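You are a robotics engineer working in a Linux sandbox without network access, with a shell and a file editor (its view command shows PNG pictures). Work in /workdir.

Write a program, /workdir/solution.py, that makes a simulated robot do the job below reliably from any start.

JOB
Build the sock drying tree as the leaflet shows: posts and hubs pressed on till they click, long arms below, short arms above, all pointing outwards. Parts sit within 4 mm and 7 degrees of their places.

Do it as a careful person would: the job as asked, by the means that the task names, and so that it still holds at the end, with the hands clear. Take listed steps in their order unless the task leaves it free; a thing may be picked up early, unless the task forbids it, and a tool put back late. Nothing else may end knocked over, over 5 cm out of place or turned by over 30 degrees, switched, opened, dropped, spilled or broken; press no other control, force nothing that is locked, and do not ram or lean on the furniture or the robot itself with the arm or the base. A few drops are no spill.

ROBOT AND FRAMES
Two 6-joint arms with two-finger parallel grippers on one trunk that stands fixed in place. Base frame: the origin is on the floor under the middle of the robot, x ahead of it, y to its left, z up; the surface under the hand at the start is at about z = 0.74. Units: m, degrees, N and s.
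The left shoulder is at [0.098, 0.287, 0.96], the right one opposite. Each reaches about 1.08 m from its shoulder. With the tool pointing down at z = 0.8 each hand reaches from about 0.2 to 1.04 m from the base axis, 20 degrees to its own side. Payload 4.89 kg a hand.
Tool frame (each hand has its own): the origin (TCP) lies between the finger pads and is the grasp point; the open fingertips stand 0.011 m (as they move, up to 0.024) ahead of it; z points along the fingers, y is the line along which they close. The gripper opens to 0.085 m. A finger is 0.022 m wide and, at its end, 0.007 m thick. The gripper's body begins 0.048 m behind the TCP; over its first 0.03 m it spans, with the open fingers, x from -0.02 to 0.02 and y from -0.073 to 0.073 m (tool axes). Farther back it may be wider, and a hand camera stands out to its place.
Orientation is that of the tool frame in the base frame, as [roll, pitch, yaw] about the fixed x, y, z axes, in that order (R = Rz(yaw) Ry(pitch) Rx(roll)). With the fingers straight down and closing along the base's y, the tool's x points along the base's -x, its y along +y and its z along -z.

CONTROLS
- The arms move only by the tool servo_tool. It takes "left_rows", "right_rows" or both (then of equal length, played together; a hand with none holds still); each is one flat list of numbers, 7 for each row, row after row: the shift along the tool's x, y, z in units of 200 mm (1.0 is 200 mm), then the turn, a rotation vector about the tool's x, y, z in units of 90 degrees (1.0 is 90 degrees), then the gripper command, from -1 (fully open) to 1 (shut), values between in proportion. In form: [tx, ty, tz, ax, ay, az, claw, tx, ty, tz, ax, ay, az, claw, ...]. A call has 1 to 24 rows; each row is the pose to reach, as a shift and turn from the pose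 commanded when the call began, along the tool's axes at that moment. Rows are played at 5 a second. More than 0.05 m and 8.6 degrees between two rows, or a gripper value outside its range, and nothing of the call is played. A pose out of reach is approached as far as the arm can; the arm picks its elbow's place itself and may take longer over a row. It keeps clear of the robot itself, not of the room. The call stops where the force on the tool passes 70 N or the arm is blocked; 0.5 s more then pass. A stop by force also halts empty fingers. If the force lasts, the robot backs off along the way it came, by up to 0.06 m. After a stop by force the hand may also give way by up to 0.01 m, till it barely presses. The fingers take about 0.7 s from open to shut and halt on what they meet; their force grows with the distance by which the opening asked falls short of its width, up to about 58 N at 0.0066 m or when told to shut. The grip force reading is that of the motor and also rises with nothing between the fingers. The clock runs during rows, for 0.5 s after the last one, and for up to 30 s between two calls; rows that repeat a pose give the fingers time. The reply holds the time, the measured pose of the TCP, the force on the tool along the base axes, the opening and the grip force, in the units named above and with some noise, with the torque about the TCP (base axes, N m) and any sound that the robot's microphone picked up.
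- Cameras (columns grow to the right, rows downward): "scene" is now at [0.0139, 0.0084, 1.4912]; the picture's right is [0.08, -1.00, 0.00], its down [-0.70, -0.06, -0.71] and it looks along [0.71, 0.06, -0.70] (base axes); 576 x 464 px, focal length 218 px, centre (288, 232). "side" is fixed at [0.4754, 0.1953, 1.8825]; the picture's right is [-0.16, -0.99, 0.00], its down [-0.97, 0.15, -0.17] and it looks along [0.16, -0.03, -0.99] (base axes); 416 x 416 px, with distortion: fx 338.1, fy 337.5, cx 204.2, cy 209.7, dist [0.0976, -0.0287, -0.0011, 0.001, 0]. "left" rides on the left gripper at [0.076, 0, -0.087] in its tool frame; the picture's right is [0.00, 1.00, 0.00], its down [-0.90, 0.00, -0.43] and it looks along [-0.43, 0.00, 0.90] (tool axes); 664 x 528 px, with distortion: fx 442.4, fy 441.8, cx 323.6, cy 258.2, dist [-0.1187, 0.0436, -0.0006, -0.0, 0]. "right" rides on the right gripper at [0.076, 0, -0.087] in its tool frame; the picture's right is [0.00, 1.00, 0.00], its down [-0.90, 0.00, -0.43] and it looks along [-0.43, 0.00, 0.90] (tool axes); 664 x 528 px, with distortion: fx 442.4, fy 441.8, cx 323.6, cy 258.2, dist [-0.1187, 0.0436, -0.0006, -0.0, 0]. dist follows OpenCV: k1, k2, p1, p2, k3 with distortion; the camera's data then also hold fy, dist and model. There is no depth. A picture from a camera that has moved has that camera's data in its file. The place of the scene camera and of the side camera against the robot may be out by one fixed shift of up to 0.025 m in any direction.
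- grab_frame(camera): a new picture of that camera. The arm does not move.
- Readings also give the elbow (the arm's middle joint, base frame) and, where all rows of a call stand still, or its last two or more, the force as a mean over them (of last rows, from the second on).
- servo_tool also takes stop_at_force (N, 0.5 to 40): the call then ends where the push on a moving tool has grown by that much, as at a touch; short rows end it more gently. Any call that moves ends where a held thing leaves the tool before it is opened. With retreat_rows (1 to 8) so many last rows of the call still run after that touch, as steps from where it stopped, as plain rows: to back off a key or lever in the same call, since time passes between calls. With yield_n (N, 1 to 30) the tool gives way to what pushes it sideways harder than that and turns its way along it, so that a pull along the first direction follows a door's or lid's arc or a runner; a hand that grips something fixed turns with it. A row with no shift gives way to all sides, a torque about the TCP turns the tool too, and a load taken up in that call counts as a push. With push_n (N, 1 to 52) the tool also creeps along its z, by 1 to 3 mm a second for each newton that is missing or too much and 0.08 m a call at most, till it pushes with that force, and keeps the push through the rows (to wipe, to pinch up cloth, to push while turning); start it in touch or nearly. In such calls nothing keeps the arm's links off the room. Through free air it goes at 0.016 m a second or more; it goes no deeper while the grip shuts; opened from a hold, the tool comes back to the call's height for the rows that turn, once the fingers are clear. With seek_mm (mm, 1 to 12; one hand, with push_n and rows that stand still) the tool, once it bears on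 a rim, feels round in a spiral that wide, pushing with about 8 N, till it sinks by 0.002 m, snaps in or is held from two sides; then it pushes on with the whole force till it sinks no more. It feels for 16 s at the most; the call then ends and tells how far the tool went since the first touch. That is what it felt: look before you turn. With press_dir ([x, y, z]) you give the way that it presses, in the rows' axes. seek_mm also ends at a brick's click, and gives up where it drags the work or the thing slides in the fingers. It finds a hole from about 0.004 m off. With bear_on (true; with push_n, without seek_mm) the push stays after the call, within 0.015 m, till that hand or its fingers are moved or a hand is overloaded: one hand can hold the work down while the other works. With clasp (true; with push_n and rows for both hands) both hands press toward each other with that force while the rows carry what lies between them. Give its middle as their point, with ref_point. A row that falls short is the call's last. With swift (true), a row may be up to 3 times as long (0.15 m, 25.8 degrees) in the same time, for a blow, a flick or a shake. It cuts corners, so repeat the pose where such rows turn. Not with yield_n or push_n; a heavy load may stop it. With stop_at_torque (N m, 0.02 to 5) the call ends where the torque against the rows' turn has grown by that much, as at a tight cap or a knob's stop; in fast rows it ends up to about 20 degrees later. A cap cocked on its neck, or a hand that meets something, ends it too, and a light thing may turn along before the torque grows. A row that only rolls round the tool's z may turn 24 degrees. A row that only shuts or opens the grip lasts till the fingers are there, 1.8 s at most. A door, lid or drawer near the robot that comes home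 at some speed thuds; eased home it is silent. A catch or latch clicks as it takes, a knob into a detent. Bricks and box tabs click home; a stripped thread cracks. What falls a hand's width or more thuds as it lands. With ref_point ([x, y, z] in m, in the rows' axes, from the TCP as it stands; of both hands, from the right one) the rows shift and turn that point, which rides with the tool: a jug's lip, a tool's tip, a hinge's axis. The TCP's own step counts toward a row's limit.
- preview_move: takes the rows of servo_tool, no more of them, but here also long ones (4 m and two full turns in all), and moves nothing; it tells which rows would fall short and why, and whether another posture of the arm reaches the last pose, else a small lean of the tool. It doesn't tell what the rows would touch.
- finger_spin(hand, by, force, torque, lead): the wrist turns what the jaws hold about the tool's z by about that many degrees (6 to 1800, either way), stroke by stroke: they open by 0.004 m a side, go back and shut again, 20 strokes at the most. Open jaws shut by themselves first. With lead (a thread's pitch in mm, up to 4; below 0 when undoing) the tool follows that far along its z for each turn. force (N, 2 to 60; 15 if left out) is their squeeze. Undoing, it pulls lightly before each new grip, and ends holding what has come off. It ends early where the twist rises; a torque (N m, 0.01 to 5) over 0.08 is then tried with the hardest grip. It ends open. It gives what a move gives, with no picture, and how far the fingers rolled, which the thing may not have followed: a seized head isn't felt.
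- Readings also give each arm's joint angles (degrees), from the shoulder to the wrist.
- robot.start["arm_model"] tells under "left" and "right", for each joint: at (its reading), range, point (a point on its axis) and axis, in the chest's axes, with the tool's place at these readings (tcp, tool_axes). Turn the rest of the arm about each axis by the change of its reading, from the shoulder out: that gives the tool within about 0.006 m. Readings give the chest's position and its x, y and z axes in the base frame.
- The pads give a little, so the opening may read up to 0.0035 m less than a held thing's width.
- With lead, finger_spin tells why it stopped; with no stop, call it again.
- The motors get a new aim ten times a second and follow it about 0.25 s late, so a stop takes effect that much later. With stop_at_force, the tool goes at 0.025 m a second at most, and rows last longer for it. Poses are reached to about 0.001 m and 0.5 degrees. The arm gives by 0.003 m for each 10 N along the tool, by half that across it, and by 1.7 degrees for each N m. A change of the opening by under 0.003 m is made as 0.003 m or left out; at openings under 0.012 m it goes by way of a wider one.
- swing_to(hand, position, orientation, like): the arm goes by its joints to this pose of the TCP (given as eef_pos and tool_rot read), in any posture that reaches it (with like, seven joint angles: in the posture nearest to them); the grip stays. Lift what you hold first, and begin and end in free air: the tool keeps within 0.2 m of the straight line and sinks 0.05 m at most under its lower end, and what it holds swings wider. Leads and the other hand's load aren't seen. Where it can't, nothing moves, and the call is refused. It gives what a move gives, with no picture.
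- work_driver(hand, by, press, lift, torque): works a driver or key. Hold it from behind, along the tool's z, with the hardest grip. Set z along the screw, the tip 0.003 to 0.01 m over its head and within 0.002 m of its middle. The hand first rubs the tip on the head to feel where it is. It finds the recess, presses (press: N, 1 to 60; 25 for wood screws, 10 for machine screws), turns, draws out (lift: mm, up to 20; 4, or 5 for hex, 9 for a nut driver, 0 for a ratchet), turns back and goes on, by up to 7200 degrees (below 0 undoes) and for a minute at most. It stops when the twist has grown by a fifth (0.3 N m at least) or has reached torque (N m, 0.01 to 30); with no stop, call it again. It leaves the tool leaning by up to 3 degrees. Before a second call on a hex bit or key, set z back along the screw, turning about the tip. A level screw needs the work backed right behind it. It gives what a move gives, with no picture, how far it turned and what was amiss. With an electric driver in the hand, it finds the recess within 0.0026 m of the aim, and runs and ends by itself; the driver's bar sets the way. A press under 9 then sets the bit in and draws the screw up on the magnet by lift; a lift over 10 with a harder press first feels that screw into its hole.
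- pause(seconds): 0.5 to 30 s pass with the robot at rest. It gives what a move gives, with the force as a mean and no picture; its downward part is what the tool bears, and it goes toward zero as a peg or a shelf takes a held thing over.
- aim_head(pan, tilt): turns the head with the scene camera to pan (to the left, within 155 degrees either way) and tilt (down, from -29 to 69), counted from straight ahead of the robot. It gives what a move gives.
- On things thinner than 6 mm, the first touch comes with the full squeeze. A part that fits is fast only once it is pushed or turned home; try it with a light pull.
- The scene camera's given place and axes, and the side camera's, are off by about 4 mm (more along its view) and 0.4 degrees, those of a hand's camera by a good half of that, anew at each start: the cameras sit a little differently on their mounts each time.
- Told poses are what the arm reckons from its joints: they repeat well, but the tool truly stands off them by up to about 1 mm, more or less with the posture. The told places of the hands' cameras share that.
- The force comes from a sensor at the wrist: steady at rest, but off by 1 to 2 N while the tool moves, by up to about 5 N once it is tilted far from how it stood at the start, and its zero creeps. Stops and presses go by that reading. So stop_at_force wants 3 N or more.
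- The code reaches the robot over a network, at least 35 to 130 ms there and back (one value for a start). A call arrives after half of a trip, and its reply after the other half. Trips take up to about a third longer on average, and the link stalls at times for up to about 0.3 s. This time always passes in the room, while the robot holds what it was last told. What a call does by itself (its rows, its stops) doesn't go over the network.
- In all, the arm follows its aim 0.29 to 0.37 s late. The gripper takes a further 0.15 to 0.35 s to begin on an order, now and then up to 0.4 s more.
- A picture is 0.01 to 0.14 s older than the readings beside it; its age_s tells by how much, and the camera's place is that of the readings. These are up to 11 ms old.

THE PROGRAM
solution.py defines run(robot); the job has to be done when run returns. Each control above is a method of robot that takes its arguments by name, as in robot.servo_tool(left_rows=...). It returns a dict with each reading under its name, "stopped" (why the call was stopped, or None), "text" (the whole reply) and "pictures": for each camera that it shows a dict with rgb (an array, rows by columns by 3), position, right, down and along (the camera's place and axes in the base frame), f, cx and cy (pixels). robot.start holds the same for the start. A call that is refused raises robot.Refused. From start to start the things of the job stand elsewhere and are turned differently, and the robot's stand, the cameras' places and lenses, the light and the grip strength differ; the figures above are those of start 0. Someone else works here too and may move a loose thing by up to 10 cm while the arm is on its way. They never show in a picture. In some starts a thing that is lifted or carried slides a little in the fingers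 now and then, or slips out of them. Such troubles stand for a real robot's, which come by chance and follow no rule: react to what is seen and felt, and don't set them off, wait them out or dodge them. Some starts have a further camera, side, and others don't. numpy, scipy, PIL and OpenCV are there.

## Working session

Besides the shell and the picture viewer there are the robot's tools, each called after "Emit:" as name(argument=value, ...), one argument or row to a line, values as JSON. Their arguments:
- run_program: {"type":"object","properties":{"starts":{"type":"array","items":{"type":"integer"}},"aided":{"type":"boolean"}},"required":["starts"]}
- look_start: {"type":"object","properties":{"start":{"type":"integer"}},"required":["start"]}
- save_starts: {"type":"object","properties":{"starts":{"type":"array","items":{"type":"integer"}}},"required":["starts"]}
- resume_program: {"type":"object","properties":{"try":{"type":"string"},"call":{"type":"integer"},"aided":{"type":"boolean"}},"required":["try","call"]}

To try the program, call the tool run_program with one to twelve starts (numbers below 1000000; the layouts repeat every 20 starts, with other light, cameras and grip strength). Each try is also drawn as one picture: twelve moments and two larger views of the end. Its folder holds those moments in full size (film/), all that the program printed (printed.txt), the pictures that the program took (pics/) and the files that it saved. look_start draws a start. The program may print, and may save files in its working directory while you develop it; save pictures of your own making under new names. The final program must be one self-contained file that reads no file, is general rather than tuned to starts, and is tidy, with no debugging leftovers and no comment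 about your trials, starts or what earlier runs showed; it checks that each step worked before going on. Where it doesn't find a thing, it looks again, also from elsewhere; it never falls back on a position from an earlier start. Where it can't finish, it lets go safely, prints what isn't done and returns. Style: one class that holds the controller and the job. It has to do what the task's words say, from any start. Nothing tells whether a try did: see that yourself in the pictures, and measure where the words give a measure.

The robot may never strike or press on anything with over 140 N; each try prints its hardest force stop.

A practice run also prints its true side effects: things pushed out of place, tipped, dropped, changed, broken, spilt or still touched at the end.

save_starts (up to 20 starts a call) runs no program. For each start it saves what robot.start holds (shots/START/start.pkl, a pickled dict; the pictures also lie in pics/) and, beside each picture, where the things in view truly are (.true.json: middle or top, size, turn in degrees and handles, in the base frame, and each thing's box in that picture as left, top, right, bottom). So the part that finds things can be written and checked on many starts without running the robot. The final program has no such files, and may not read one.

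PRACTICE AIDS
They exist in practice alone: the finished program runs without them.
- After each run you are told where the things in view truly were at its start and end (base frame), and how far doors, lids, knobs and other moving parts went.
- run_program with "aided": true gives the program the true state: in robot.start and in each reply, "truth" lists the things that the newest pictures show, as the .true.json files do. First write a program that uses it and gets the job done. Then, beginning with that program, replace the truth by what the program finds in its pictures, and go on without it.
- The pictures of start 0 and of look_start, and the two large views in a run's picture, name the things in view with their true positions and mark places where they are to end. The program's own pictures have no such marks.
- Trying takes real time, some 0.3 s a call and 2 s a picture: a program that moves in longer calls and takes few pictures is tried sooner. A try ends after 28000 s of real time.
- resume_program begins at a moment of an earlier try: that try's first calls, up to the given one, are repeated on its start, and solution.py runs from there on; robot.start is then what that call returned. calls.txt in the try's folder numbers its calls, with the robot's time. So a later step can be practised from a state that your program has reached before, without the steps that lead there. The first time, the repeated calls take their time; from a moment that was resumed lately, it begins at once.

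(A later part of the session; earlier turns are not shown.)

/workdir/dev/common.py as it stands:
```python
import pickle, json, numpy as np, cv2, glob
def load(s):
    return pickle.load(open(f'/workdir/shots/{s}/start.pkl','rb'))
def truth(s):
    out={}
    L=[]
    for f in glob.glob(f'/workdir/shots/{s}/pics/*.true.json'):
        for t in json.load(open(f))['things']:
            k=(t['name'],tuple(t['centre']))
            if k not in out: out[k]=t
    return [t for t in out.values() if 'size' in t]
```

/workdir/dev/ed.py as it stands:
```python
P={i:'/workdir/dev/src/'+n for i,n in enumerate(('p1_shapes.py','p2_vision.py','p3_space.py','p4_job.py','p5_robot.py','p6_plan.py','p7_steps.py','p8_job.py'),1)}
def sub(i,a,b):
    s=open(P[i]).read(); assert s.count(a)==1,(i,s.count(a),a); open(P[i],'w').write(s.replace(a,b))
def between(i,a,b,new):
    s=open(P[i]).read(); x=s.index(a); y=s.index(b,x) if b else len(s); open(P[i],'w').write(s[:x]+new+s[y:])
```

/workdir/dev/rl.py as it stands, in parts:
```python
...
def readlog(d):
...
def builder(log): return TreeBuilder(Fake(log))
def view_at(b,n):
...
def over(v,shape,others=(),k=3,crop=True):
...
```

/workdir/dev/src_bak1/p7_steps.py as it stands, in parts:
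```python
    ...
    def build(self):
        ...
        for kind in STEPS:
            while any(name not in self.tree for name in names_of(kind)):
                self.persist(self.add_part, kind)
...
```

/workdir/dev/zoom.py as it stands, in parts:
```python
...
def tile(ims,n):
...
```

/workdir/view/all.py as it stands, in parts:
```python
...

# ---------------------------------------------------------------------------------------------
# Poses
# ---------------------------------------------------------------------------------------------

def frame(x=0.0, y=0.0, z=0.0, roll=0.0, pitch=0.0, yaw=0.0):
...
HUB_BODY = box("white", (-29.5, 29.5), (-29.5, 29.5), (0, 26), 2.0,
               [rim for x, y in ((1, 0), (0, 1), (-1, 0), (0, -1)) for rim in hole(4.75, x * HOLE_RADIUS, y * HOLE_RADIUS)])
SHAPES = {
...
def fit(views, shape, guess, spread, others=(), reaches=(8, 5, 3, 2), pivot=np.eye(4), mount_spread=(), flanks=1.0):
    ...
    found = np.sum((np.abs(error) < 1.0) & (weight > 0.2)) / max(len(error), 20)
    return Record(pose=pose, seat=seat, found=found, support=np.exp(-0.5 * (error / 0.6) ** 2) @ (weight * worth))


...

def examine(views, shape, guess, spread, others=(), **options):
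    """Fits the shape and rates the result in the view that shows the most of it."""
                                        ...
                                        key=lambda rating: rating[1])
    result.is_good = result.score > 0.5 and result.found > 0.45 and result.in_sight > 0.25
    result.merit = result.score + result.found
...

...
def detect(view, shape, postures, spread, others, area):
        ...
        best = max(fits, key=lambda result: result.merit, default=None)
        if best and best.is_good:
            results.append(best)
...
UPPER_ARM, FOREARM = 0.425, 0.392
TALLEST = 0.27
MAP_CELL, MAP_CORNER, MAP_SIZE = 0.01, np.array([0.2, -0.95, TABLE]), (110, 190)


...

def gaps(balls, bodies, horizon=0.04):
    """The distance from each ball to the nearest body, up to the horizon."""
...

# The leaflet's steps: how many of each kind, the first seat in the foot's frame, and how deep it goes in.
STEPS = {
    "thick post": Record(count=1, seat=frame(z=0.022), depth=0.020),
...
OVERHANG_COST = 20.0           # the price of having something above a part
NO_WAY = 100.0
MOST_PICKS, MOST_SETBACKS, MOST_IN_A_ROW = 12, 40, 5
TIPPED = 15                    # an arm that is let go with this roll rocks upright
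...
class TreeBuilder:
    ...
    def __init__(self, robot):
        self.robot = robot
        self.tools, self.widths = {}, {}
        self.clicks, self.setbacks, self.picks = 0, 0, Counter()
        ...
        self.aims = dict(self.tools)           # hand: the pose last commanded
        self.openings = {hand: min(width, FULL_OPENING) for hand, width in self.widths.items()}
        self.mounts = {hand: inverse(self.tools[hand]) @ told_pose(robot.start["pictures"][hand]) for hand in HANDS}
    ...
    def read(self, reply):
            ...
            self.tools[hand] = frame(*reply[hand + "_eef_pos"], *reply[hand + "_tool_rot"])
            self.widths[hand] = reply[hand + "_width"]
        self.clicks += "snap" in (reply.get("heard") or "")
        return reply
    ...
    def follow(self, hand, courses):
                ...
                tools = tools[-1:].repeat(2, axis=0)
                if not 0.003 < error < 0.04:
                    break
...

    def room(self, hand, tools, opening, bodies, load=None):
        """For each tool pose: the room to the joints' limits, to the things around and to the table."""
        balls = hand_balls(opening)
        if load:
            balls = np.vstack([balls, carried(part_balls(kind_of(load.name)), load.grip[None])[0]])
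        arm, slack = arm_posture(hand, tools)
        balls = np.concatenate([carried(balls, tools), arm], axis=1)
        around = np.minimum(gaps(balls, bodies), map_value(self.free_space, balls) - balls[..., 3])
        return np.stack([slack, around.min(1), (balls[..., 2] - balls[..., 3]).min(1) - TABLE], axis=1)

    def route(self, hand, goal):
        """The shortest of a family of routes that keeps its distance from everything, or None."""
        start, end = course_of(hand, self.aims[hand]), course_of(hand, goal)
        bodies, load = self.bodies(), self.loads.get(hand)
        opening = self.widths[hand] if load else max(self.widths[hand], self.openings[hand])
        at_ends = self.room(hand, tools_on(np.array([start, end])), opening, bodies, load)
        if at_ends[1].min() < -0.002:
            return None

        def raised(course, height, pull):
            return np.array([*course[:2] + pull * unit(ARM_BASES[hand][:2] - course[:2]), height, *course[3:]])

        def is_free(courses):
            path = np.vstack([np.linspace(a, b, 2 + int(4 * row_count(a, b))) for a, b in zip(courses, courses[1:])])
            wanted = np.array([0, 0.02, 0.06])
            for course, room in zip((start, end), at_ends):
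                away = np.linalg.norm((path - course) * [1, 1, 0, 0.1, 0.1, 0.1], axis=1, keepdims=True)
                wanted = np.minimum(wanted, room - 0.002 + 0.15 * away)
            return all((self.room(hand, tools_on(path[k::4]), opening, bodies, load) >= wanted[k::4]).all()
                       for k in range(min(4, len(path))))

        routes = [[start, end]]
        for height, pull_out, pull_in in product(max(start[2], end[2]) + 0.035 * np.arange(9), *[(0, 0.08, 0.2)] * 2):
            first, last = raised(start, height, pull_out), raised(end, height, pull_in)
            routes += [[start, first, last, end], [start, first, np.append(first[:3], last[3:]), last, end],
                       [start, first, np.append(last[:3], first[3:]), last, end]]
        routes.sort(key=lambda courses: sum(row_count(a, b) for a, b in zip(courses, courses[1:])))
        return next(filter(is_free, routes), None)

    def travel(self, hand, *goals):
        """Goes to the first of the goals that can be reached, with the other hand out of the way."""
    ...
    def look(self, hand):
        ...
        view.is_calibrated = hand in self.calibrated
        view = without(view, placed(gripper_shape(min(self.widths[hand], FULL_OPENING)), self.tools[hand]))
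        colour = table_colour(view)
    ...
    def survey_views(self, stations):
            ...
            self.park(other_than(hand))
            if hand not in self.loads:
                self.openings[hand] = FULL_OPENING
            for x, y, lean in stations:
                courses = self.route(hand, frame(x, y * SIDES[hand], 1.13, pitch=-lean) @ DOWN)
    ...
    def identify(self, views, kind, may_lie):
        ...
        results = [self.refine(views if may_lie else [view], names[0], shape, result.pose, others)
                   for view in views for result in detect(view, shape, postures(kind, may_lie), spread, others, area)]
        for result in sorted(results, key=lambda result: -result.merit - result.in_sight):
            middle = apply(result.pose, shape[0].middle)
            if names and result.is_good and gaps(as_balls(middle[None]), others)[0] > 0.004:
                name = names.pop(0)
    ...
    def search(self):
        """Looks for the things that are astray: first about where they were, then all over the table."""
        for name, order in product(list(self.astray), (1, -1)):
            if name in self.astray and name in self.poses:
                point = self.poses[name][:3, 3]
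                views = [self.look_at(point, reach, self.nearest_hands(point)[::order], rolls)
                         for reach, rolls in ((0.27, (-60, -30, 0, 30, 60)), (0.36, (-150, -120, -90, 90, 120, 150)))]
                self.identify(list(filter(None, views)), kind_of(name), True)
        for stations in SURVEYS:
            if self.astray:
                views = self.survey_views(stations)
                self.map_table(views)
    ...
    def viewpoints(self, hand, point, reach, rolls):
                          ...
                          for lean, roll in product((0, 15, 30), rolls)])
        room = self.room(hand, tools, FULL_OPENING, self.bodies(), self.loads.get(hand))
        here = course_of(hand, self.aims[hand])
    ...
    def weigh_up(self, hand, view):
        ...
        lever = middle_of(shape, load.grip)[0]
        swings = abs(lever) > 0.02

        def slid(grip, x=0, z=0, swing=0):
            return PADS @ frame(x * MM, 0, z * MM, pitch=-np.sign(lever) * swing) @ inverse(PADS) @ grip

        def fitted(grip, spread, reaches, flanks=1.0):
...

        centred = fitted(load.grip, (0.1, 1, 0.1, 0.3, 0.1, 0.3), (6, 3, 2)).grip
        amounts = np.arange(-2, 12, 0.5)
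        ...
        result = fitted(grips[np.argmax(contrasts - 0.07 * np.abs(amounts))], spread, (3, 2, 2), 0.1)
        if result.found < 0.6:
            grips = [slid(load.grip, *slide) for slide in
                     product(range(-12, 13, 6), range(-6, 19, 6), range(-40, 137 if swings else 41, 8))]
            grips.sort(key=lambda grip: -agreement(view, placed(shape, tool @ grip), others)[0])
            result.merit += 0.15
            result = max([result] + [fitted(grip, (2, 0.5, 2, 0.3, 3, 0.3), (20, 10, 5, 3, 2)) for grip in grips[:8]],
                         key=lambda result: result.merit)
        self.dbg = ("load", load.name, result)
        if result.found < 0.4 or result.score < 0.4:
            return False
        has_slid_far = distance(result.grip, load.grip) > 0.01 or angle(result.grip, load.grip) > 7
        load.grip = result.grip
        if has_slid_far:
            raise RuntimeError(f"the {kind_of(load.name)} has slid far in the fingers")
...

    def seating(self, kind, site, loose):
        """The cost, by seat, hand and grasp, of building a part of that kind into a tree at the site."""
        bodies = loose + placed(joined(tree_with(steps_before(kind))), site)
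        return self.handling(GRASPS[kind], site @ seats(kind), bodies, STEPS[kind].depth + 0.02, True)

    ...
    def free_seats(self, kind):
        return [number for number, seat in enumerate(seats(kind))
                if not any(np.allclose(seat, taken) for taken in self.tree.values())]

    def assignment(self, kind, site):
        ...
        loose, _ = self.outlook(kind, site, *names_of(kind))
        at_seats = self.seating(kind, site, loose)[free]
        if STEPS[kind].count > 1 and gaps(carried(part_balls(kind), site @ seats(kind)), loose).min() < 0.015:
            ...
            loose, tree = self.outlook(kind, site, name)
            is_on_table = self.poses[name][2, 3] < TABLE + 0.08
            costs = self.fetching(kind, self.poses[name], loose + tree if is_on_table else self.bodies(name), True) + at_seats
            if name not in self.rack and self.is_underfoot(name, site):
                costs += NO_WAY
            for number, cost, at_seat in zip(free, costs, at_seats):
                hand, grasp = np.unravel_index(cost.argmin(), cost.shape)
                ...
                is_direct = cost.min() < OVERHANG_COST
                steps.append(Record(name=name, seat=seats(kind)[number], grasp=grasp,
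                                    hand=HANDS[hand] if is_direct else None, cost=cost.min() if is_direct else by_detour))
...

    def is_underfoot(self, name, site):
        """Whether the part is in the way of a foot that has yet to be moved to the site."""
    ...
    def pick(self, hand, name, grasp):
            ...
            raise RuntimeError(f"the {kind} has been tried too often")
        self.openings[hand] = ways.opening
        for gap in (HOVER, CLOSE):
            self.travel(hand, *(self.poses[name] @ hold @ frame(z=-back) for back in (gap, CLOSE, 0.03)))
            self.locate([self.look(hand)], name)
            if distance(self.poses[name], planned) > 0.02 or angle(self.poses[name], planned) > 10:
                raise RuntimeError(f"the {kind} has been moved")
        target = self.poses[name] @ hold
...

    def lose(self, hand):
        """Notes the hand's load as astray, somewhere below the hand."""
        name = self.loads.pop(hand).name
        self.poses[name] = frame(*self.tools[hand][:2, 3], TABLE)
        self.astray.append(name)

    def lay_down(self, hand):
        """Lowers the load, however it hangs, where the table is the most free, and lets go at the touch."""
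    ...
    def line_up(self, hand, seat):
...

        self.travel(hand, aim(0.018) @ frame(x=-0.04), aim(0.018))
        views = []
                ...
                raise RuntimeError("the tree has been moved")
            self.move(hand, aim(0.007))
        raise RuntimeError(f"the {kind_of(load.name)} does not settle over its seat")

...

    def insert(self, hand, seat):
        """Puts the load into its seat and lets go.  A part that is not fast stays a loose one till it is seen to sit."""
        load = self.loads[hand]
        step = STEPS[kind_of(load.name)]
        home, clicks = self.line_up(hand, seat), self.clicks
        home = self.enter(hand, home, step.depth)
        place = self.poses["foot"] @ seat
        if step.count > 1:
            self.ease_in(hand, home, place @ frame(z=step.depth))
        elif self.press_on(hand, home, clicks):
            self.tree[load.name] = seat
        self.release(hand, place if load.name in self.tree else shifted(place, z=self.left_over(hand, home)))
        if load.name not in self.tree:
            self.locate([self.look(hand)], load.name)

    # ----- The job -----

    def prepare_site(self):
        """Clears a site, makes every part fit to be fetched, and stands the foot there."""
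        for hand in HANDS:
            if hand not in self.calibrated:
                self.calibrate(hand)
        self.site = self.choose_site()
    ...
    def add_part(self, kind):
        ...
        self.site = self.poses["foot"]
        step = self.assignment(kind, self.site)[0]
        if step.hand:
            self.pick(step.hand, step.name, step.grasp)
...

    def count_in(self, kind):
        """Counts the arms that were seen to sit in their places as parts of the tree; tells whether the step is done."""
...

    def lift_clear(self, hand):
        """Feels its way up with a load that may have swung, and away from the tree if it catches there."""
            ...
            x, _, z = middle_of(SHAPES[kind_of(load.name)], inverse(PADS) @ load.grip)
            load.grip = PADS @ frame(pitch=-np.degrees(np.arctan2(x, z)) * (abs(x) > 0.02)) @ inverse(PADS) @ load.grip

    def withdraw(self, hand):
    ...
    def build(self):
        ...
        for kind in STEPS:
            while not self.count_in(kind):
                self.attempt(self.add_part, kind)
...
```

```bash
cd /workdir/dev; cat > t32.py <<'EOF'
from rl import *
for a in sys.argv[1:]:
    d,n0,n1,kind=a.split(':'); L=readlog(d); print(d)
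    T=None
    for e in L[int(n0):int(n1)+1]:
        r=e.r
        if e.name=='servo_tool':
            h='left' if 'left_rows' in e.kw else 'right'; T=frame(*r[h+'_eef_pos'],*r[h+'_tool_rot'])
            s=f"{ps(T).round(1)[:3]} F{(T[:3,:3].T@np.array(r[h+'_ft_force'])).round(1)} My {(T[:3,:3].T@np.array(r[h+'_torque']))[1]:.3f} w {r[h+'_width']} g {r[h+'_grip_force']}"
        else: s='look'
        t=[t for t in r.get('truth') or [] if t['name'].startswith(kind)]
        if t and T is not None:
            t=min(t,key=lambda t:np.linalg.norm(t['centre']-T[:3,3])); s+=f" | {(apply(inverse(T),t['centre'])*1000).round(1)} {t['size']} {[ (k,v) for k,v in t.items() if k not in ('name','centre','size','box','yaw')]}"[:150]
        print(e.n,s)
EOF
python t32.py 015_start12:325:346:short 015_start11:166:185:long
```

```text
015_start12
325 look
326 [ 612.9   25.2 1019.6] F[0.1 1.1 0.4] My -0.021 w 0.0117 g 50.6 | [-25.8   0.4  18.7] [0.124, 0.02, 0.034] [('tilt', 0), ('foot_top_z', [0.984, 1.019])]
327 look | [-25.8   0.4  18.7] [0.124, 0.02, 0.034] [('tilt', 0), ('foot_top_z', [0.984, 1.018])]
328 [ 613.6   25.3 1024.5] F[ 0.1  1.6 -0.6] My -0.042 w 0.0117 g 50.5 | [-26.2   0.5  17.6] [0.124, 0.02, 0.034] [('tilt', 2), ('foot_top_z', [0.986, 1.025])]
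329 look | [-26.2   0.5  18.6] [0.124, 0.02, 0.034] [('tilt', 2), ('foot_top_z', [0.986, 1.025])]
330 [ 613.5   24.2 1021.2] F[0.3 2.  0.4] My -0.073 w 0.0117 g 50.4 | [-25.3   0.4  18.2] [0.124, 0.02, 0.034] [('tilt', 3), ('foot_top_z', [0.982, 1.022])]
331 [ 613.6   24.2 1012. ] F[-0.5  1.7 -1.4] My 0.068 w 0.0117 g 50.3 | [-25.4   0.4  18. ] [0.124, 0.02, 0.034] [('tilt', 3), ('foot_top_z', [0.973, 1.012])]
332 [ 613.8   24.7 1011.6] F[-2.   2.8 -8.6] My 0.318 w 0.0117 g 50.6 | [-25.8  -0.1  18.3] [0.124, 0.02, 0.034] [('tilt', 3), ('foot_top_z', [0.972, 1.013])]
333 [ 613.4   24.9 1020.5] F[-0.1  1.7 -0.4] My -0.022 w 0.0117 g 50.9 | [-26.    0.   17.6] [0.124, 0.02, 0.034] [('tilt', 2), ('foot_top_z', [0.982, 1.021])]
334 [ 613.6   24.8 1024.5] F[-0.5  1.4 -0.1] My 0.058 w 0.0117 g 51.2 | [-26.4  -0.   18.4] [0.124, 0.02, 0.034] [('tilt', 3), ('foot_top_z', [0.985, 1.025])]
335 [ 614.4   24.1 1022.5] F[-0.3  1.6  0.5] My 0.018 w 0.0117 g 50.9 | [-25.2   0.2  18.4] [0.124, 0.02, 0.034] [('tilt', 3), ('foot_top_z', [0.983, 1.023])]
336 [ 614.4   24.1 1011.9] F[-0.4  1.4 -1.4] My 0.068 w 0.0117 g 50.9 | [-25.2   0.3  17.8] [0.124, 0.02, 0.034] [('tilt', 3), ('foot_top_z', [0.973, 1.013])]
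337 [ 614.5   24.6 1011.6] F[-1.6  2.4 -8.6] My 0.298 w 0.0117 g 51.2 | [-25.5  -0.2  18.3] [0.124, 0.02, 0.034] [('tilt', 3), ('foot_top_z', [0.971, 1.013])]
338 [ 614.9   24.5 1021. ] F[0.1 1.8 0.4] My -0.033 w 0.0117 g 50.8 | [-25.6  -0.3  18.1] [0.124, 0.02, 0.034] [('tilt', 2), ('foot_top_z', [0.982, 1.021])]
339 [ 614.9   24.1 1025.1] F[-0.   1.8  0.6] My -0.023 w 0.0117 g 50.6 | [-25.7  -0.6  18. ] [0.124, 0.02, 0.034] [('tilt', 3), ('foot_top_z', [0.986, 1.026])]
340 [ 611.3   24.8 1022. ] F[-0.2  1.9 -0.3] My 0.006 w 0.0117 g 51.0 | [-26.1   0.1  18.9] [0.124, 0.02, 0.034] [('tilt', 3), ('foot_top_z', [0.983, 1.022])]
341 [611.1  24.8 997.3] F[-0.9  1.7 -0.4] My -0.123 w 0.0117 g 50.6 | [-25.9   0.1  18.3] [0.124, 0.02, 0.034] [('tilt', 3), ('foot_top_z', [0.958, 0.998])]
342 [610.8  24.6 996.9] F[-3.4  1.8 -8.1] My -0.083 w 0.0117 g 50.7 | [-25.6  -0.1  17.8] [0.124, 0.02, 0.034] [('tilt', 3), ('foot_top_z', [0.958, 0.998])]
343 [610.7  24.6 996.9] F[-0.3  2.1 -0.1] My 0.016 w 0.0343 g 0.1 | [-25.5  -0.1  18.8] [0.124, 0.02, 0.034] [('tilt', 3), ('foot_top_z', [0.957, 0.997])]
344 [ 609.9   24.4 1033. ] F[-0.3  1.6  0.5] My 0.017 w 0.0343 g 0.0 | [-26.2  -0.3  54.9] [0.124, 0.02, 0.034] [('tilt', 3), ('foot_top_z', [0.957, 0.997])]
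345 [ 609.5   25.3 1037.2] F[0.  1.9 0. ] My -0.024 w 0.0343 g 0.0 | [-26.    0.6  59.2] [0.124, 0.02, 0.034] [('tilt', 3), ('foot_top_z', [0.957, 0.997])]
346 look | [-26.    0.6  59.2] [0.124, 0.02, 0.034] [('tilt', 3), ('foot_top_z', [0.957, 0.997])]
015_start11
166 [ 715.7 -114.8  923.1] F[-0.4  0.1  0.2] My 0.060 w 0.0115 g 58.2 | [-51.1   0.2  17.9] [0.175, 0.02, 0.034] [('tilt', 0), ('foot_top_z', [0.888, 0.922])]
167 look | [-51.1   0.2  17.9] [0.175, 0.02, 0.034] [('tilt', 0), ('foot_top_z', [0.888, 0.922])]
168 [727.  -72.5 916.6] F[-0.4  0.1 -0. ] My 0.036 w 0.0115 g 57.8 | [-51.7   0.   17.8] [0.175, 0.02, 0.034] [('tilt', 1), ('foot_top_z', [0.88, 0.916])]
169 look | [-51.7   0.   17.8] [0.175, 0.02, 0.034] [('tilt', 1), ('foot_top_z', [0.88, 0.916])]
170 [728.1 -72.6 913.3] F[-1.3  0.2  0.3] My 0.077 w 0.0115 g 57.6 | [-51.6  -0.1  17.6] [0.175, 0.02, 0.034] [('tilt', 1), ('foot_top_z', [0.877, 0.913])]
171 [727.5 -73.  905. ] F[-0.6 -0.3 -1.1] My 0.040 w 0.0115 g 57.8 | [-51.1   0.4  18.2] [0.175, 0.02, 0.034] [('tilt', 1), ('foot_top_z', [0.868, 0.904])]
172 [727.4 -73.1 904.8] F[-2.6 -0.5 -8. ] My 0.265 w 0.0115 g 57.7 | [-51.1   0.4  17.8] [0.175, 0.02, 0.034] [('tilt', 1), ('foot_top_z', [0.867, 0.904])]
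173 [727.2 -72.5 912.9] F[-2.8 -0.  -0.1] My -0.044 w 0.0115 g 57.5 | [-51.7  -0.2  18.3] [0.175, 0.02, 0.034] [('tilt', 1), ('foot_top_z', [0.876, 0.912])]
174 [727.7 -72.4 916.2] F[-1.6 -0.2  0.4] My -0.011 w 0.0115 g 57.4 | [-51.8  -0.1  18.2] [0.175, 0.02, 0.034] [('tilt', 1), ('foot_top_z', [0.878, 0.916])]
175 [727.5 -71.6 914.2] F[-3.5  0.1 -0.6] My -0.073 w 0.0115 g 57.3 | [-51.5   0.   18.3] [0.175, 0.02, 0.034] [('tilt', 1), ('foot_top_z', [0.877, 0.914])]
176 [727.6 -71.1 904.9] F[-3.   0.5 -0.9] My -0.044 w 0.0115 g 57.9 | [-52.1   0.1  17.9] [0.175, 0.02, 0.034] [('tilt', 1), ('foot_top_z', [0.867, 0.904])]
177 [727.6 -71.4 904.6] F[-3.1 -2.2 -7.7] My 0.153 w 0.0115 g 58.3 | [-51.9   0.1  18.2] [0.175, 0.02, 0.034] [('tilt', 1), ('foot_top_z', [0.866, 0.904])]
178 [728.3 -71.2 911.8] F[-3.5 -0.4  0.6] My -0.060 w 0.0115 g 57.4 | [-51.2  -0.7  17.8] [0.175, 0.02, 0.034] [('tilt', 1), ('foot_top_z', [0.874, 0.911])]
179 [728.  -70.6 916.2] F[-3.2  0.3  1.1] My -0.040 w 0.0115 g 58.1 | [-51.7   0.2  18.3] [0.175, 0.02, 0.034] [('tilt', 1), ('foot_top_z', [0.879, 0.916])]
180 [727.1 -73.2 913.1] F[-0.2  0.6 -0. ] My 0.045 w 0.0115 g 58.0 | [-51.2  -0.   18. ] [0.175, 0.02, 0.034] [('tilt', 1), ('foot_top_z', [0.875, 0.913])]
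181 [726.8 -73.8 903. ] F[-0.8 -0.2 -0.2] My 0.003 w 0.0115 g 57.7 | [-51.5   0.4  18. ] [0.175, 0.02, 0.034] [('tilt', 1), ('foot_top_z', [0.865, 0.903])]
182 [726.6 -73.8 891.3] F[-2.9  1.3 -1.5] My 0.018 w 0.0115 g 57.7 | [-51.4   0.2  18.4] [0.175, 0.02, 0.034] [('tilt', 1), ('foot_top_z', [0.854, 0.891])]
183 [726.8 -72.9 894.1] F[-1.4  0.3 -0.3] My 0.054 w 0.0115 g 58.0 | [-51.7   0.2  18. ] [0.175, 0.02, 0.034] [('tilt', 1), ('foot_top_z', [0.858, 0.896])]
184 [726.8 -73.4 886. ] F[-2.7 -0.1 -8. ] My 0.355 w 0.0115 g 58.3 | [-51.3   0.1  18.5] [0.175, 0.02, 0.034] [('tilt', 1), ('foot_top_z', [0.85, 0.886])]
185 [726.7 -73.5 886. ] F[-0.2  0.3 -0.4] My 0.030 w 0.034 g 0.1 | [-51.2   0.1  21.4] [0.175, 0.02, 0.034] [('tilt', 2), ('foot_top_z', [0.845, 0.885])]
```

```bash
cd /workdir; grep -h "\[32[357]\] load" runs/015_start12/dev.txt; grep -h "\[167\] load" runs/015_start11/dev.txt;  grep -h "\[210\] load" runs/015_start7/dev.txt; echo; grep -H " load " runs/015_*/dev.txt | awk -F'[][,]' '{ if ($4*$4+$6*$6>1.5 || $8*$8>1.5) print }' | cut -c10-120
```

```text
  [325] load short arm 1 [0.0, 0.2, -0.0, 0.0, -0.0, -0.1] sc 0.95 f 0.83 v 0.79 
  [327] load short arm 1 [-1.5, -0.2, 4.4, 0.0, -2.3, -0.1] sc 0.94 f 0.73 v 0.78 
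  [167] load long arm 2 [-3.8, 0.1, 4.3, -0.0, -0.9, -0.1] sc 0.94 f 0.75 v 0.65 
  [210] load long arm 1 [-3.2, 0.0, 3.9, -0.1, 3.7, -0.5] sc 0.93 f 0.76 v 0.71 

start1/dev.txt:  [301] load short arm 2 [-0.1, 0.0, -0.0, -0.1, 2.5, 0.0] sc 0.91 f 0.69 v 0.81 
start10/dev.txt:  [90] load thick post [0.0, -0.0, 2.3, -0.0, 0.2, 0.0] sc 0.95 f 0.87 v 0.91 
start10/dev.txt:  [92] load thick post [-0.0, -0.0, 2.6, 0.0, 0.0, -0.0] sc 0.97 f 0.98 v 0.92 
start10/dev.txt:  [131] load long arm 1 [-0.4, -0.0, 1.2, 0.0, 0.1, -0.0] sc 0.93 f 0.83 v 0.67 
start10/dev.txt:  [172] load long arm 3 [0.1, -0.0, 0.1, -0.1, 2.3, -0.1] sc 0.86 f 0.62 v 0.67 
start10/dev.txt:  [321] load short arm 4 [-0.1, -0.0, -0.0, 0.0, 2.3, -0.0] sc 0.92 f 0.83 v 0.82 
start10/dev.txt:  [348] load short arm 4 [0.1, -0.0, 0.1, -0.0, 5.9, -0.1] sc 0.91 f 0.70 v 0.82 
start10/dev.txt:  [373] load short arm 4 [-0.2, -0.0, -0.0, -0.0, 3.1, -0.0] sc 0.92 f 0.81 v 0.82 
start10/dev.txt:  [390] load short arm 4 [-0.0, -0.0, -0.0, -0.0, 4.8, -0.2] sc 0.94 f 0.75 v 0.82 
start10/dev.txt:  [449] load short arm 4 [-0.0, -0.0, -0.0, -0.0, 4.3, -0.0] sc 0.92 f 0.69 v 0.82 
start10/dev.txt:  [542] load short arm 3 [0.1, 0.1, 0.1, 0.0, 3.0, 0.2] sc 0.95 f 0.79 v 0.76 
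start10/dev.txt:  [634] load short arm 4 [-0.0, 0.0, 0.0, -0.1, 4.6, 0.0] sc 0.92 f 0.72 v 0.81 
start10/dev.txt:  [662] load short arm 4 [0.0, 0.0, 0.1, -0.1, 3.4, -0.0] sc 0.93 f 0.81 v 0.82 
start11/dev.txt:  [167] load long arm 2 [-3.8, 0.1, 4.3, -0.0, -0.9, -0.1] sc 0.94 f 0.75 v 0.65 
start12/dev.txt:  [84] load short arm 2 [-5.9, 0.1, 4.4, -0.1, 27.5, -0.5] sc 0.87 f 0.78 v 0.87 
start12/dev.txt:  [87] load short arm 2 [0.5, 0.0, -1.4, 0.1, 0.3, 0.1] sc 0.85 f 0.76 v 0.86 
start12/dev.txt:  [195] load long arm 3 [0.2, 0.2, 0.2, 0.0, 4.3, -0.2] sc 0.90 f 0.65 v 0.72 
start12/dev.txt:  [303] load knob hub [0.4, 0.1, 5.8, 0.1, -0.1, -0.0] sc 0.90 f 0.85 v 0.97 
start12/dev.txt:  [327] load short arm 1 [-1.5, -0.2, 4.4, 0.0, -2.3, -0.1] sc 0.94 f 0.73 v 0.78 
start12/dev.txt:  [361] load short arm 2 [-0.1, 0.2, -0.0, -0.0, 3.4, -0.1] sc 0.94 f 0.75 v 0.80 
start12/dev.txt:  [385] load short arm 3 [-4.0, -0.0, -5.5, 0.0, 41.3, -0.0] sc 0.73 f 0.55 v 0.55 
start4/dev.txt:  [107] load thick post [0.1, 0.1, 7.0, -0.0, 0.2, 0.0] sc 0.93 f 0.89 v 0.93 
start4/dev.txt:  [169] load long arm 3 [-0.0, 0.1, 0.0, 0.0, 2.0, -0.1] sc 0.90 f 0.75 v 0.69 
start4/dev.txt:  [317] load short arm 2 [-0.0, 0.1, 0.0, 0.0, 2.5, -0.1] sc 0.88 f 0.75 v 0.79 
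start4/dev.txt:  [338] load short arm 4 [0.0, 0.1, 0.1, 0.1, 3.6, -0.1] sc 0.93 f 0.74 v 0.80 
start7/dev.txt:  [127] load middle hub [0.1, -0.0, 7.5, 0.1, 0.2, -0.3] sc 0.92 f 0.81 v 0.97 
start7/dev.txt:  [147] load long arm 4 [0.1, 0.1, 0.1, -0.0, 4.0, -0.5] sc 0.90 f 0.62 v 0.70 
start7/dev.txt:  [210] load long arm 1 [-3.2, 0.0, 3.9, -0.1, 3.7, -0.5] sc 0.93 f 0.76 v 0.71 
start7/dev.txt:  [344] load short arm 4 [-11.5, 0.2, 3.5, 0.1, 57.5, 0.1] sc 0.95 f 0.76 v 0.81 
start7/dev.txt:  [385] load short arm 4 [-0.2, 0.0, -0.1, -0.0, 4.4, 0.0] sc 0.92 f 0.75 v 0.81 
start7/dev.txt:  [450] load short arm 1 [-0.1, 0.3, 0.0, 0.0, 1.6, -0.2] sc 0.90 f 0.61 v 0.76 
start7/dev.txt:  [452] load short arm 1 [-0.2, 0.0, 1.7, 0.1, -3.2, -0.0] sc 0.85 f 0.76 v 0.70 
start8/dev.txt:  [263] load short arm 1 [-0.0, 0.1, 0.0, 0.0, 3.6, -0.1] sc 0.96 f 0.83 v 0.82 
start8/dev.txt:  [307] load short arm 3 [0.1, 0.1, 0.0, -0.1, 4.9, -0.0] sc 0.94 f 0.72 v 0.81 
start9/dev.txt:  [217] load thin post [-0.0, -0.1, 5.6, -0.0, 0.1, -0.0] sc 0.96 f 0.83 v 0.93 
start9/dev.txt:  [240] load knob hub [0.1, 0.0, 6.1, 0.1, -0.1, -0.1] sc 0.90 f 0.81 v 0.97 
start9/dev.txt:  [265] load short arm 1 [-1.7, -0.0, 5.5, 0.0, 10.5, -0.1] sc 0.94 f 0.89 v 0.90 
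```

```bash
cd /workdir/dev; cat t24.py | head -40; cat > t33.py <<'EOF'
from rl import *
ims=[]
for a in sys.argv[1:]:
    d,n,kind,g=a.split(':'); n=int(n); L=readlog(d); b=builder(L); set_mounts(b,d,L,n); v=view_at(b,n); h=L[n].kw['camera']
    v.usable=v.framed; grip=inverse(GRASPS[kind+' arm'].tools[int(g)]); tool=b.tools[h]
    others=placed(gripper_shape(b.widths[h]+.001),tool)
    r=fit([v],SHAPES[kind+' arm'],tool@grip,(.1,1,.1,.3,.1,.3),others,reaches=(6,3,2),pivot=inverse(grip)@PADS); print(r.found)
    im=over(v,placed(SHAPES[kind+' arm'],r.pose),others,k=5); ims.append(im[:900])
H=max(i.shape[0] for i in ims)
cv2.imwrite('../view/a.png',np.hstack([np.pad(i,((0,H-i.shape[0]),(0,0),(0,0))) for i in ims]))
EOF
python t33.py 015_start11:167:long:0 015_start12:327:short:0 015_start9:300:short:0 2>&1 | tail -3
```

```text
from rl import *
import rl
fl=float(sys.argv[1]); sx,sz=eval(sys.argv[2])
def cases(d):
    L=readlog(d); b=builder(L); lines=devlines(d); grasp=None
    for i,l in enumerate(lines):
        m=re.match(r'\[(\d+) t=.*pick (\w+) ([a-z ]+\d?) (\d+)$',l)
        if m: grasp=int(m[4]); h=m[2]; g0=None; print(); print(d[-8:],m[1],m[2][0],m[3],grasp,end=': ')
        m=re.match(r'\s*\[(\d+)\] touch (\S+) (\S+) .* (\S+)$',l)
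        if m: print(f'T{m[2]}={m[4]}',end=' ')
        m=re.match(r'\s*\[(\d+)\] sight ([a-z ]+\d?) \[([^\]]*)\]',l)
        if m and grasp is not None and g0 is None: v=eval(m[3]); seen=(int(m[1]),frame(*np.array(v[:3])*MM,*v[3:]))
        m=re.match(r'\s*\[(\d+)\] load ([a-z ]+\d?) \[',l)
        if not m: continue
        n=int(m[1]); kind=kind_of(m[2].strip())
        if kind=='foot': g0=1; continue
        if g0 is None:
            hold=GRASPS[kind].tools[grasp]; r=L[seen[0]+3].r; T=frame(*r[h+'_eef_pos'],*r[h+'_tool_rot'])
            pose=seen[1]@IN_HOLDER[kind] if 'post' in kind else seen[1]
            off=untwist(inverse(T)@pose@hold)*[1,0,1,0,1,0]; g0=twist(off)@inverse(hold)
        set_mounts(b,d,L,n); v=view_at(b,n); tool=b.tools[h]
        others=placed(gripper_shape(b.widths[h]+0.001),tool); v.usable=v.framed
        if 'arm' in kind and tool[2,3]>0.87:
            P=tool@g0; top=0.74+(0.104 if kind=='long arm' else 0.212); c=apply(P,[-0.0215,0,0])
            others+=placed(SHAPES['middle hub' if kind=='long arm' else 'knob hub'],frame(c[0],c[1],top,yaw=yaw_of(P)))
        yield kind,v,tool,g0,others
if __name__=='__main__':
  for d in sys.argv[3:]:
    for kind,v,tool,g0,others in cases(d):
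        shape=SHAPES[kind]; out=[]
        e=middle_of(shape,g0)[0]; swing=abs(e)>0.01
        starts=[(-np.sign(e)*p,0) for p in (0,2,4,6,9)] if swing else [(0,z) for z in (0,2,4,8)]
        spread=(sx,1,sz,.3,3,.3) if swing else (sx,1,3,.3,.3,.3)
        for p,z in starts:
            g=frame(z=.007+z*MM)@frame(pitch=p)@frame(z=-.007)@g0
            r=fit([v],shape,tool@g,spread,others,reaches=(6,4,3,2,2),pivot=inverse(g)@frame(z=.007),flanks=fl)
            q=ps(frame(z=-.007)@inverse(tool)@r.pose@inverse(g0)@frame(z=.007)); out.append((round(r.support,1),round(r.found,2),q[0].round(1),q[2].round(1),q[4].round(1)))
        k=int(np.argmax([o[0] for o in out]))
        print('({2} {3} {4} f{1})'.format(*out[k]), '' if k==0 or abs(out[k][4]-out[0][4])+abs(out[k][3]-out[0][3])<.6 else '[first {3} {4} ds{5:.1f}]'.format(*out[0],out[k][0]-out[0][0]),end=' ')
    b.robot.cur=log[n]; return b.look(log[n].kw['camera'])
                                      ~~~~~~~~~^^^^^^^^^^
KeyError: 'camera'
```

```bash
cd /workdir/dev; grep "load short" ../runs/015_start9/dev.txt | tail -2;  python t33.py 015_start11:167:long:0 015_start12:327:short:0 015_start3:291:short:0 2>&1 | tail -3
```

```text
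  [349] load short arm 2 [-0.0, -0.1, -0.0, -0.0, 0.4, -0.1] sc 0.93 f 0.70 v 0.79 
  [351] load short arm 2 [-0.0, -0.0, 0.0, -0.1, -0.5, 0.0] sc 0.92 f 0.73 v 0.78 
0.6206896551724138
0.6074766355140186
0.8524590163934426
```

View /workdir/view/a.png

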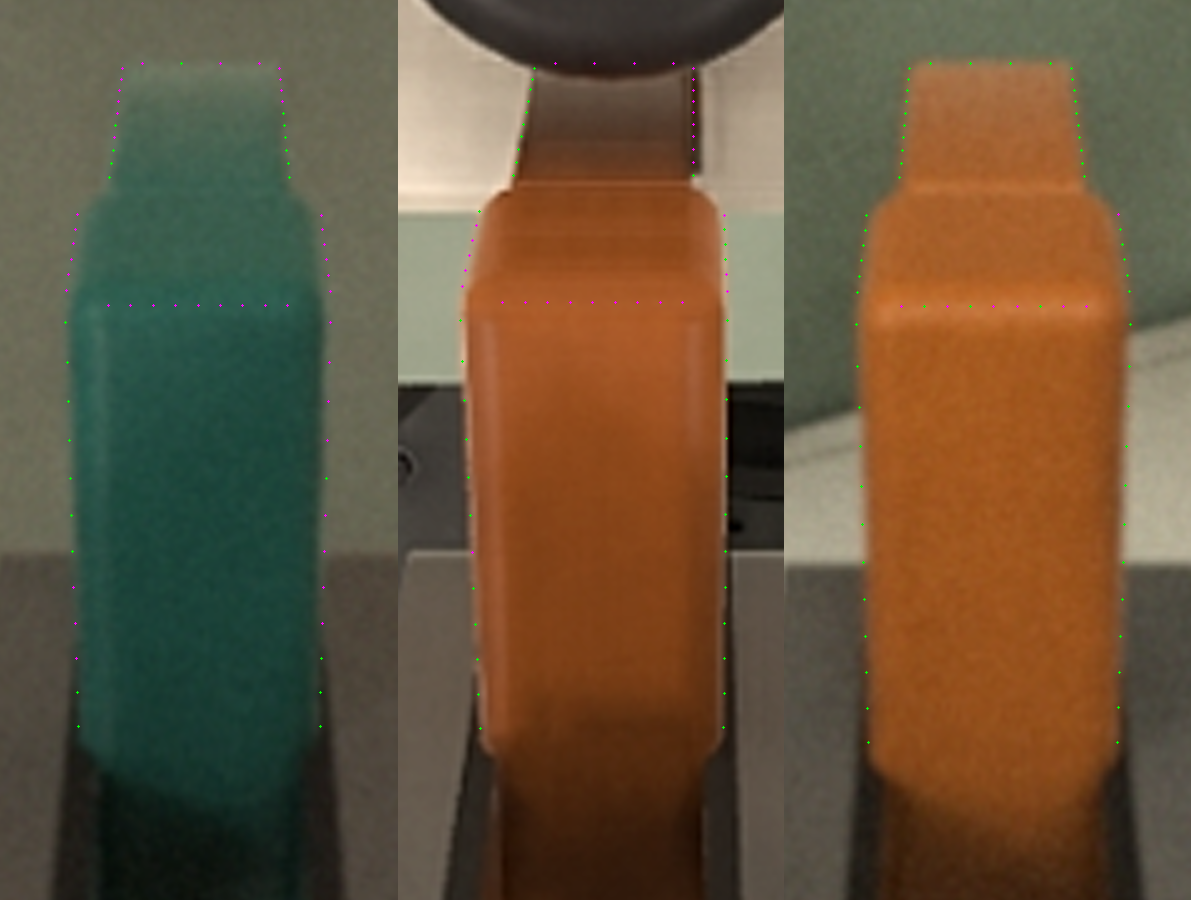

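```bash
cd /workdir/dev; cat > e3.py <<'EOF'
from ed import *
# stand-off
sub(4,'''# The leaflet's steps: how many of each kind, the first seat in the foot's frame, and how deep it goes in.
''','''# The leaflet's steps: how many of each kind, the first seat in the foot's frame, and how deep it goes in.
''')
sub(7,'aim(0.018) @ frame(x=-0.04)','aim(0.018) @ frame(x=-0.04 if step.count == 1 else -0.022)')
sub(7,'''            self.move(hand, aim(0.007))
        raise''','''            if self.feel(hand, aim(0.007), 6):
                raise RuntimeError(f"the {kind_of(load.name)} met something above its seat")
        raise''')
# is_good
sub(2,'result.score > 0.5 and result.found > 0.45 and result.in_sight > 0.25','result.score > 0.5 and result.found > 0.45 and result.in_sight > least_in_sight')
sub(2,'def examine(views, shape, guess, spread, others=(), **options):','def examine(views, shape, guess, spread, others=(), **options):')
sub(2,'result.score > 0.5 and result.found > 0.45 and result.in_sight > least_in_sight','result.score > 0.5 and result.found > 0.45 and result.in_sight > 0.1')
sub(2,'if best and best.is_good:','if best and best.is_good and best.in_sight > 0.25:')
# weigh_up
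between(5,'        if result.found < 0.6:','        self.dbg = ("load"','''        if result.found < 0.6:
            grips = [slid(load.grip, *slide) for slide in
                     product(range(-12, 13, 6), range(-6, 19, 6), range(-40, 137 if swings else 41, 8))]
            grips.sort(key=lambda grip: -agreement(view, placed(shape, tool @ grip), others)[0])
            rival = max((fitted(grip, (2, 0.5, 2, 0.3, 3, 0.3), (20, 10, 5, 3, 2)) for grip in grips[:8]),
                        key=lambda rival: rival.merit)
            if is_far(rival.grip) and rival.merit > result.merit + 0.15:
                result = rival
''')
sub(5,'''        centred = fitted(''','''        def is_far(grip):
            return distance(inverse(grip) @ PADS, inverse(load.grip) @ PADS) > 0.01 or angle(grip, load.grip) > 7

        centred = fitted(''')
sub(5,'''        has_slid_far = distance(result.grip, load.grip) > 0.01 or angle(result.grip, load.grip) > 7
        load.grip = result.grip
''','''        has_slid_far, load.grip = is_far(result.grip), result.grip
''')
sub(5,'''            return PADS @ frame(x * MM, 0, z * MM, pitch=-np.sign(lever) * swing) @ inverse(PADS) @ grip
''','''            return frame(x * MM, 0, z * MM) @ swung(grip, -np.sign(lever) * swing)
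''')
sub(1,'''

# ---------------------------------------------------------------------------------------------
# Shapes''','''

def swung(grip, pitch):
    """A held part's pose in the tool frame after it has turned that far between the pads."""
    return PADS @ frame(pitch=pitch) @ inverse(PADS) @ grip


# ---------------------------------------------------------------------------------------------
# Shapes''')
sub(7,'''            load.grip = PADS @ frame(pitch=-np.degrees(np.arctan2(x, z)) * (abs(x) > 0.02)) @ inverse(PADS) @ load.grip
''','''            load.grip = swung(load.grip, -np.degrees(np.arctan2(x, z)) * (abs(x) > 0.02))
''')
# routes
between(5,'    def room(','    def travel(','''    def room(self, hand, tools, opening, bodies, load=None):
        """For each tool pose: the room to the joints' limits, to the things around and to the table."""
        balls = hand_balls(opening)
        if load:
            balls = np.vstack([balls, *carried(part_balls(kind_of(load.name)), load.grip[None])])
        arm, slack = arm_posture(hand, tools)
        balls = np.concatenate([carried(balls, tools), arm], axis=1)
        around = np.minimum(gaps(balls, bodies), map_value(self.free_space, balls) - balls[..., 3])
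        return np.stack([slack, around.min(1), (balls[..., 2] - balls[..., 3]).min(1) - TABLE], axis=1)

    def route(self, hand, goal):
        """The shortest of a family of routes that keeps its distance from everything, or None.

        If it can, it also leaves room for a load to swing down in the fingers.
        """
        start, end = course_of(hand, self.aims[hand]), course_of(hand, goal)
        bodies, load = self.bodies(), self.loads.get(hand)
        opening = self.widths[hand] if load else max(self.widths[hand], self.openings[hand])
        sweep = swing_balls(kind_of(load.name), load.grip) if load else hand_balls(opening)[:1]

        def room_on(courses):
            tools = tools_on(courses)
            return np.column_stack([self.room(hand, tools, opening, bodies, load), gaps(carried(sweep, tools), bodies).min(1)])

        def raised(course, height, pull):
            return np.array([*course[:2] + pull * unit(ARM_BASES[hand][:2] - course[:2]), height, *course[3:]])

        def is_free(courses, wanted):
            path = np.vstack([np.linspace(a, b, 2 + int(4 * row_count(a, b))) for a, b in zip(courses, courses[1:])])
            for course, room in zip((start, end), at_ends):
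                away = np.linalg.norm((path - course) * [1, 1, 0, 0.1, 0.1, 0.1], axis=1, keepdims=True)
                wanted = np.minimum(wanted, room - 0.002 + 0.15 * away)
            return all((room_on(path[k::4]) >= wanted[k::4]).all() for k in range(min(4, len(path))))

        at_ends = room_on(np.array([start, end]))
        if at_ends[1, :3].min() < -0.002:
            return None
        routes = [[start, end]]
        for height, pull_out, pull_in in product(max(start[2], end[2]) + 0.035 * np.arange(9), *[(0, 0.08, 0.2)] * 2):
            first, last = raised(start, height, pull_out), raised(end, height, pull_in)
            routes += [[start, first, last, end], [start, first, np.append(first[:3], last[3:]), last, end],
                       [start, first, np.append(last[:3], first[3:]), last, end]]
        routes.sort(key=lambda courses: sum(row_count(a, b) for a, b in zip(courses, courses[1:])))
        return next((courses for wanted in MARGINS for courses in routes if is_free(courses, wanted)), None)

''')
sub(4,'''NO_WAY = 100.0
''','''MARGINS = ((0, 0.02, 0.06, 0.005), (0, 0.02, 0.06, -1), (0, 0.008, 0.04, -1))   # to joint limits, things, table, swing
NO_WAY = 100.0
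''')
sub(3,'''def gaps(balls''','''def swing_balls(kind, grip):
    """Balls in the tool frame that cover a held part after its weight has turned it half down or right down."""
    lever = middle_of(SHAPES[kind], grip)[0]
    pitches = -np.sign(lever) * np.array([45, 90]) if abs(lever) > LEAST_LEVER else [0]
    return np.vstack(carried(part_balls(kind)[::3], np.array([swung(grip, pitch) for pitch in pitches])))


def gaps(balls''')
sub(3,'''TALLEST = 0.27
''','''TALLEST = 0.27
LEAST_LEVER = 0.02             # a held part tends to swing if its middle lies this far beside the pads
''')
sub(5,'swings = abs(lever) > 0.02','swings = abs(lever) > LEAST_LEVER')
sub(7,'(abs(x) > 0.02))','(abs(x) > LEAST_LEVER))')
# no opening while looking
sub(5,'''            if hand not in self.loads:
                self.openings[hand] = FULL_OPENING
            for x, y''','''            for x, y''')
sub(5,'''                    if hand not in self.loads:
                        self.openings[hand] = FULL_OPENING
''','')
sub(5,'room = self.room(hand, tools, FULL_OPENING, self.bodies(), self.loads.get(hand))','room = self.room(hand, tools, self.widths[hand], self.bodies(), self.loads.get(hand))')
sub(7,'''        self.openings[hand] = ways.opening
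''','''        self.openings[hand] = min(self.openings[hand], ways.opening)
''')
sub(7,'''for back in (gap, CLOSE, 0.03)))
''','''for back in (gap, CLOSE, 0.03)))
            if self.openings[hand] < ways.opening:
                self.set_fingers(hand, ways.opening)
''')
sub(5,'''        opening = self.widths[hand] if load else max(self.widths[hand], self.openings[hand])
''','''        opening = self.widths[hand]
''')
# follow
sub(5,'''                if not 0.003 < error < 0.04:''','''                if not 0.003 < error < 0.04 or self.forces[hand] > 14:''')
sub(5,'''            self.widths[hand] = reply[hand + "_width"]
''','''            self.widths[hand] = min(reply[hand + "_width"], FULL_OPENING)
            self.forces[hand] = np.linalg.norm(reply[hand + "_ft_force"])
''')
sub(5,'self.tools, self.widths = {}, {}','self.tools, self.widths, self.forces = {}, {}, {}')
sub(5,'{hand: min(width, FULL_OPENING) for hand, width in self.widths.items()}','dict(self.widths)      # hand: the opening last asked for')
sub(5,'gripper_shape(min(self.widths[hand], FULL_OPENING))','gripper_shape(self.widths[hand])')
# counting in
between(7,'    def insert(','    # ----- The job','''    def insert(self, hand, seat):
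        """Puts the load into its seat and lets go.  It counts as built in if it is fast, or felt and seen to sit."""
        name = self.loads[hand].name
        step = STEPS[kind_of(name)]
        home, clicks = self.line_up(hand, seat), self.clicks
        home, place = self.enter(hand, home, step.depth), self.poses["foot"] @ seat
        if step.count > 1:
            self.ease_in(hand, home, place @ frame(z=step.depth))
        elif self.press_on(hand, home, clicks):
            self.tree[name] = seat
            return self.release(hand, place)
        left_over = self.left_over(hand, home)
        self.release(hand, shifted(place, z=max(left_over - 0.001, 0)))
        self.locate([self.look(hand)], name)
        _log("   seated", name, _ps(inverse(place) @ self.poses[name]))
        x, y, z = (self.poses[name] - place)[:3, 3]
        is_seen_home = np.hypot(x, y) < 0.004 and -0.006 < z < 0.003 and angle(self.poses[name], place) < 5
        if step.count == 1 or left_over > 0.0035 or not is_seen_home:
            raise RuntimeError(f"the {kind_of(name)} is not home in its seat")
        self.tree[name], self.poses[name] = seat, place

''')
between(7,'    def count_in(','    def lift_clear(','')
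sub(7,'while not self.count_in(kind):','while any(name not in self.tree for name in names_of(kind)):')
sub(7,'''        step = self.assignment(kind, self.site)[0]
''','''        step = min(self.assignment(kind, self.site), key=lambda step: self.is_on_table(step.name))
''')
sub(6,'''            is_on_table = self.poses[name][2, 3] < TABLE + 0.08
            costs = self.fetching(kind, self.poses[name], loose + tree if is_on_table else self.bodies(name), True) + at_seats
''','''            bodies = loose + tree if self.is_on_table(name) else self.bodies(name)
            costs = self.fetching(kind, self.poses[name], bodies, True) + at_seats
''')
sub(6,'''    def is_underfoot(''','''    def is_on_table(self, name):
        return apply(self.poses[name], corners_of(SHAPES[kind_of(name)]))[:, 2].min() < TABLE + 0.015

    def is_underfoot(''')
# lost loads
between(7,'    def lose(','    def lay_down(','''    def lose(self, hand):
        """Notes the hand's load as astray since it was last held."""
        load = self.loads.pop(hand)
        self.poses[load.name] = self.tools[hand] @ load.grip
        self.astray.append(load.name)

''')
sub(5,'''                   for view in views for result in detect(view, shape, postures(kind, may_lie), spread, others, area)]
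''','''                   for view in views for result in detect(view, shape, postures(kind, may_lie), spread, others, area)]
        if kind in STEPS and may_lie and "foot" not in self.astray:
            results += [self.refine(views, names[0], shape, self.poses["foot"] @ seat, others) for seat in self.free_seats(kind)]
''')
sub(5,'''            if names and result.is_good and gaps(''','''            if names and result.is_good and result.in_sight > 0.25 and gaps(''')
between(5,'''        for name, order in product(list(self.astray)''','''        for stations in SURVEYS''','''        for name, order in product(list(self.astray), (1, -1)):
            if name in self.astray and name in self.poses:
                last = middle_of(SHAPES[kind_of(name)], self.poses[name])
                below, hands = np.append(last[:2], TABLE), self.nearest_hands(last)[::order]
                views = [self.look_at(below, 0.27, hands, (-60, -30, 0, 30, 60)),
                         self.look_at(below, 0.36, hands, (-150, -120, -90, 90, 120, 150)),
                         not self.is_on_table(name) and self.look_at(last, 0.22, hands)]
                self.identify(list(filter(None, views)), kind_of(name), True)
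''')
sub(6,'''        return [number for number, seat in enumerate(seats(kind))
                if not any(np.allclose(seat, taken) for taken in self.tree.values())]
''','''        return np.array([seat for seat in seats(kind) if not any(np.allclose(seat, taken) for taken in self.tree.values())])
''')
sub(6,'''    def seating(self, kind, site, loose):
        """The cost, by seat, hand and grasp, of building a part of that kind into a tree at the site."""''','''    def seating(self, kind, site, loose):
        """The cost, by free seat, hand and grasp, of building a part of that kind into a tree at the site."""''')
sub(6,'site @ seats(kind), bodies, STEPS','site @ self.free_seats(kind), bodies, STEPS')
sub(6,'at_seats = self.seating(kind, site, loose)[free]','at_seats = self.seating(kind, site, loose)')
sub(6,'for number, cost, at_seat in zip(free, costs, at_seats):','for seat, cost, at_seat in zip(free, costs, at_seats):')
sub(6,'seat=seats(kind)[number]','seat=seat')
EOF
python e3.py; grep -n "free_seats\|seating(" src/*.py
```

```text
src/p5_robot.py:243:            results += [self.refine(views, names[0], shape, self.poses["foot"] @ seat, others) for seat in self.free_seats(kind)]
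src/p6_plan.py:22:    def seating(self, kind, site, loose):
src/p6_plan.py:25:        return self.handling(GRASPS[kind], site @ self.free_seats(kind), bodies, STEPS[kind].depth + 0.02, True)
src/p6_plan.py:33:    def free_seats(self, kind):
src/p6_plan.py:41:        names, free = [name for name in names_of(kind) if name not in self.tree], self.free_seats(kind)
src/p6_plan.py:43:        at_seats = self.seating(kind, site, loose)
src/p6_plan.py:123:        at_seats = self.seating(kind, self.site, loose)
```

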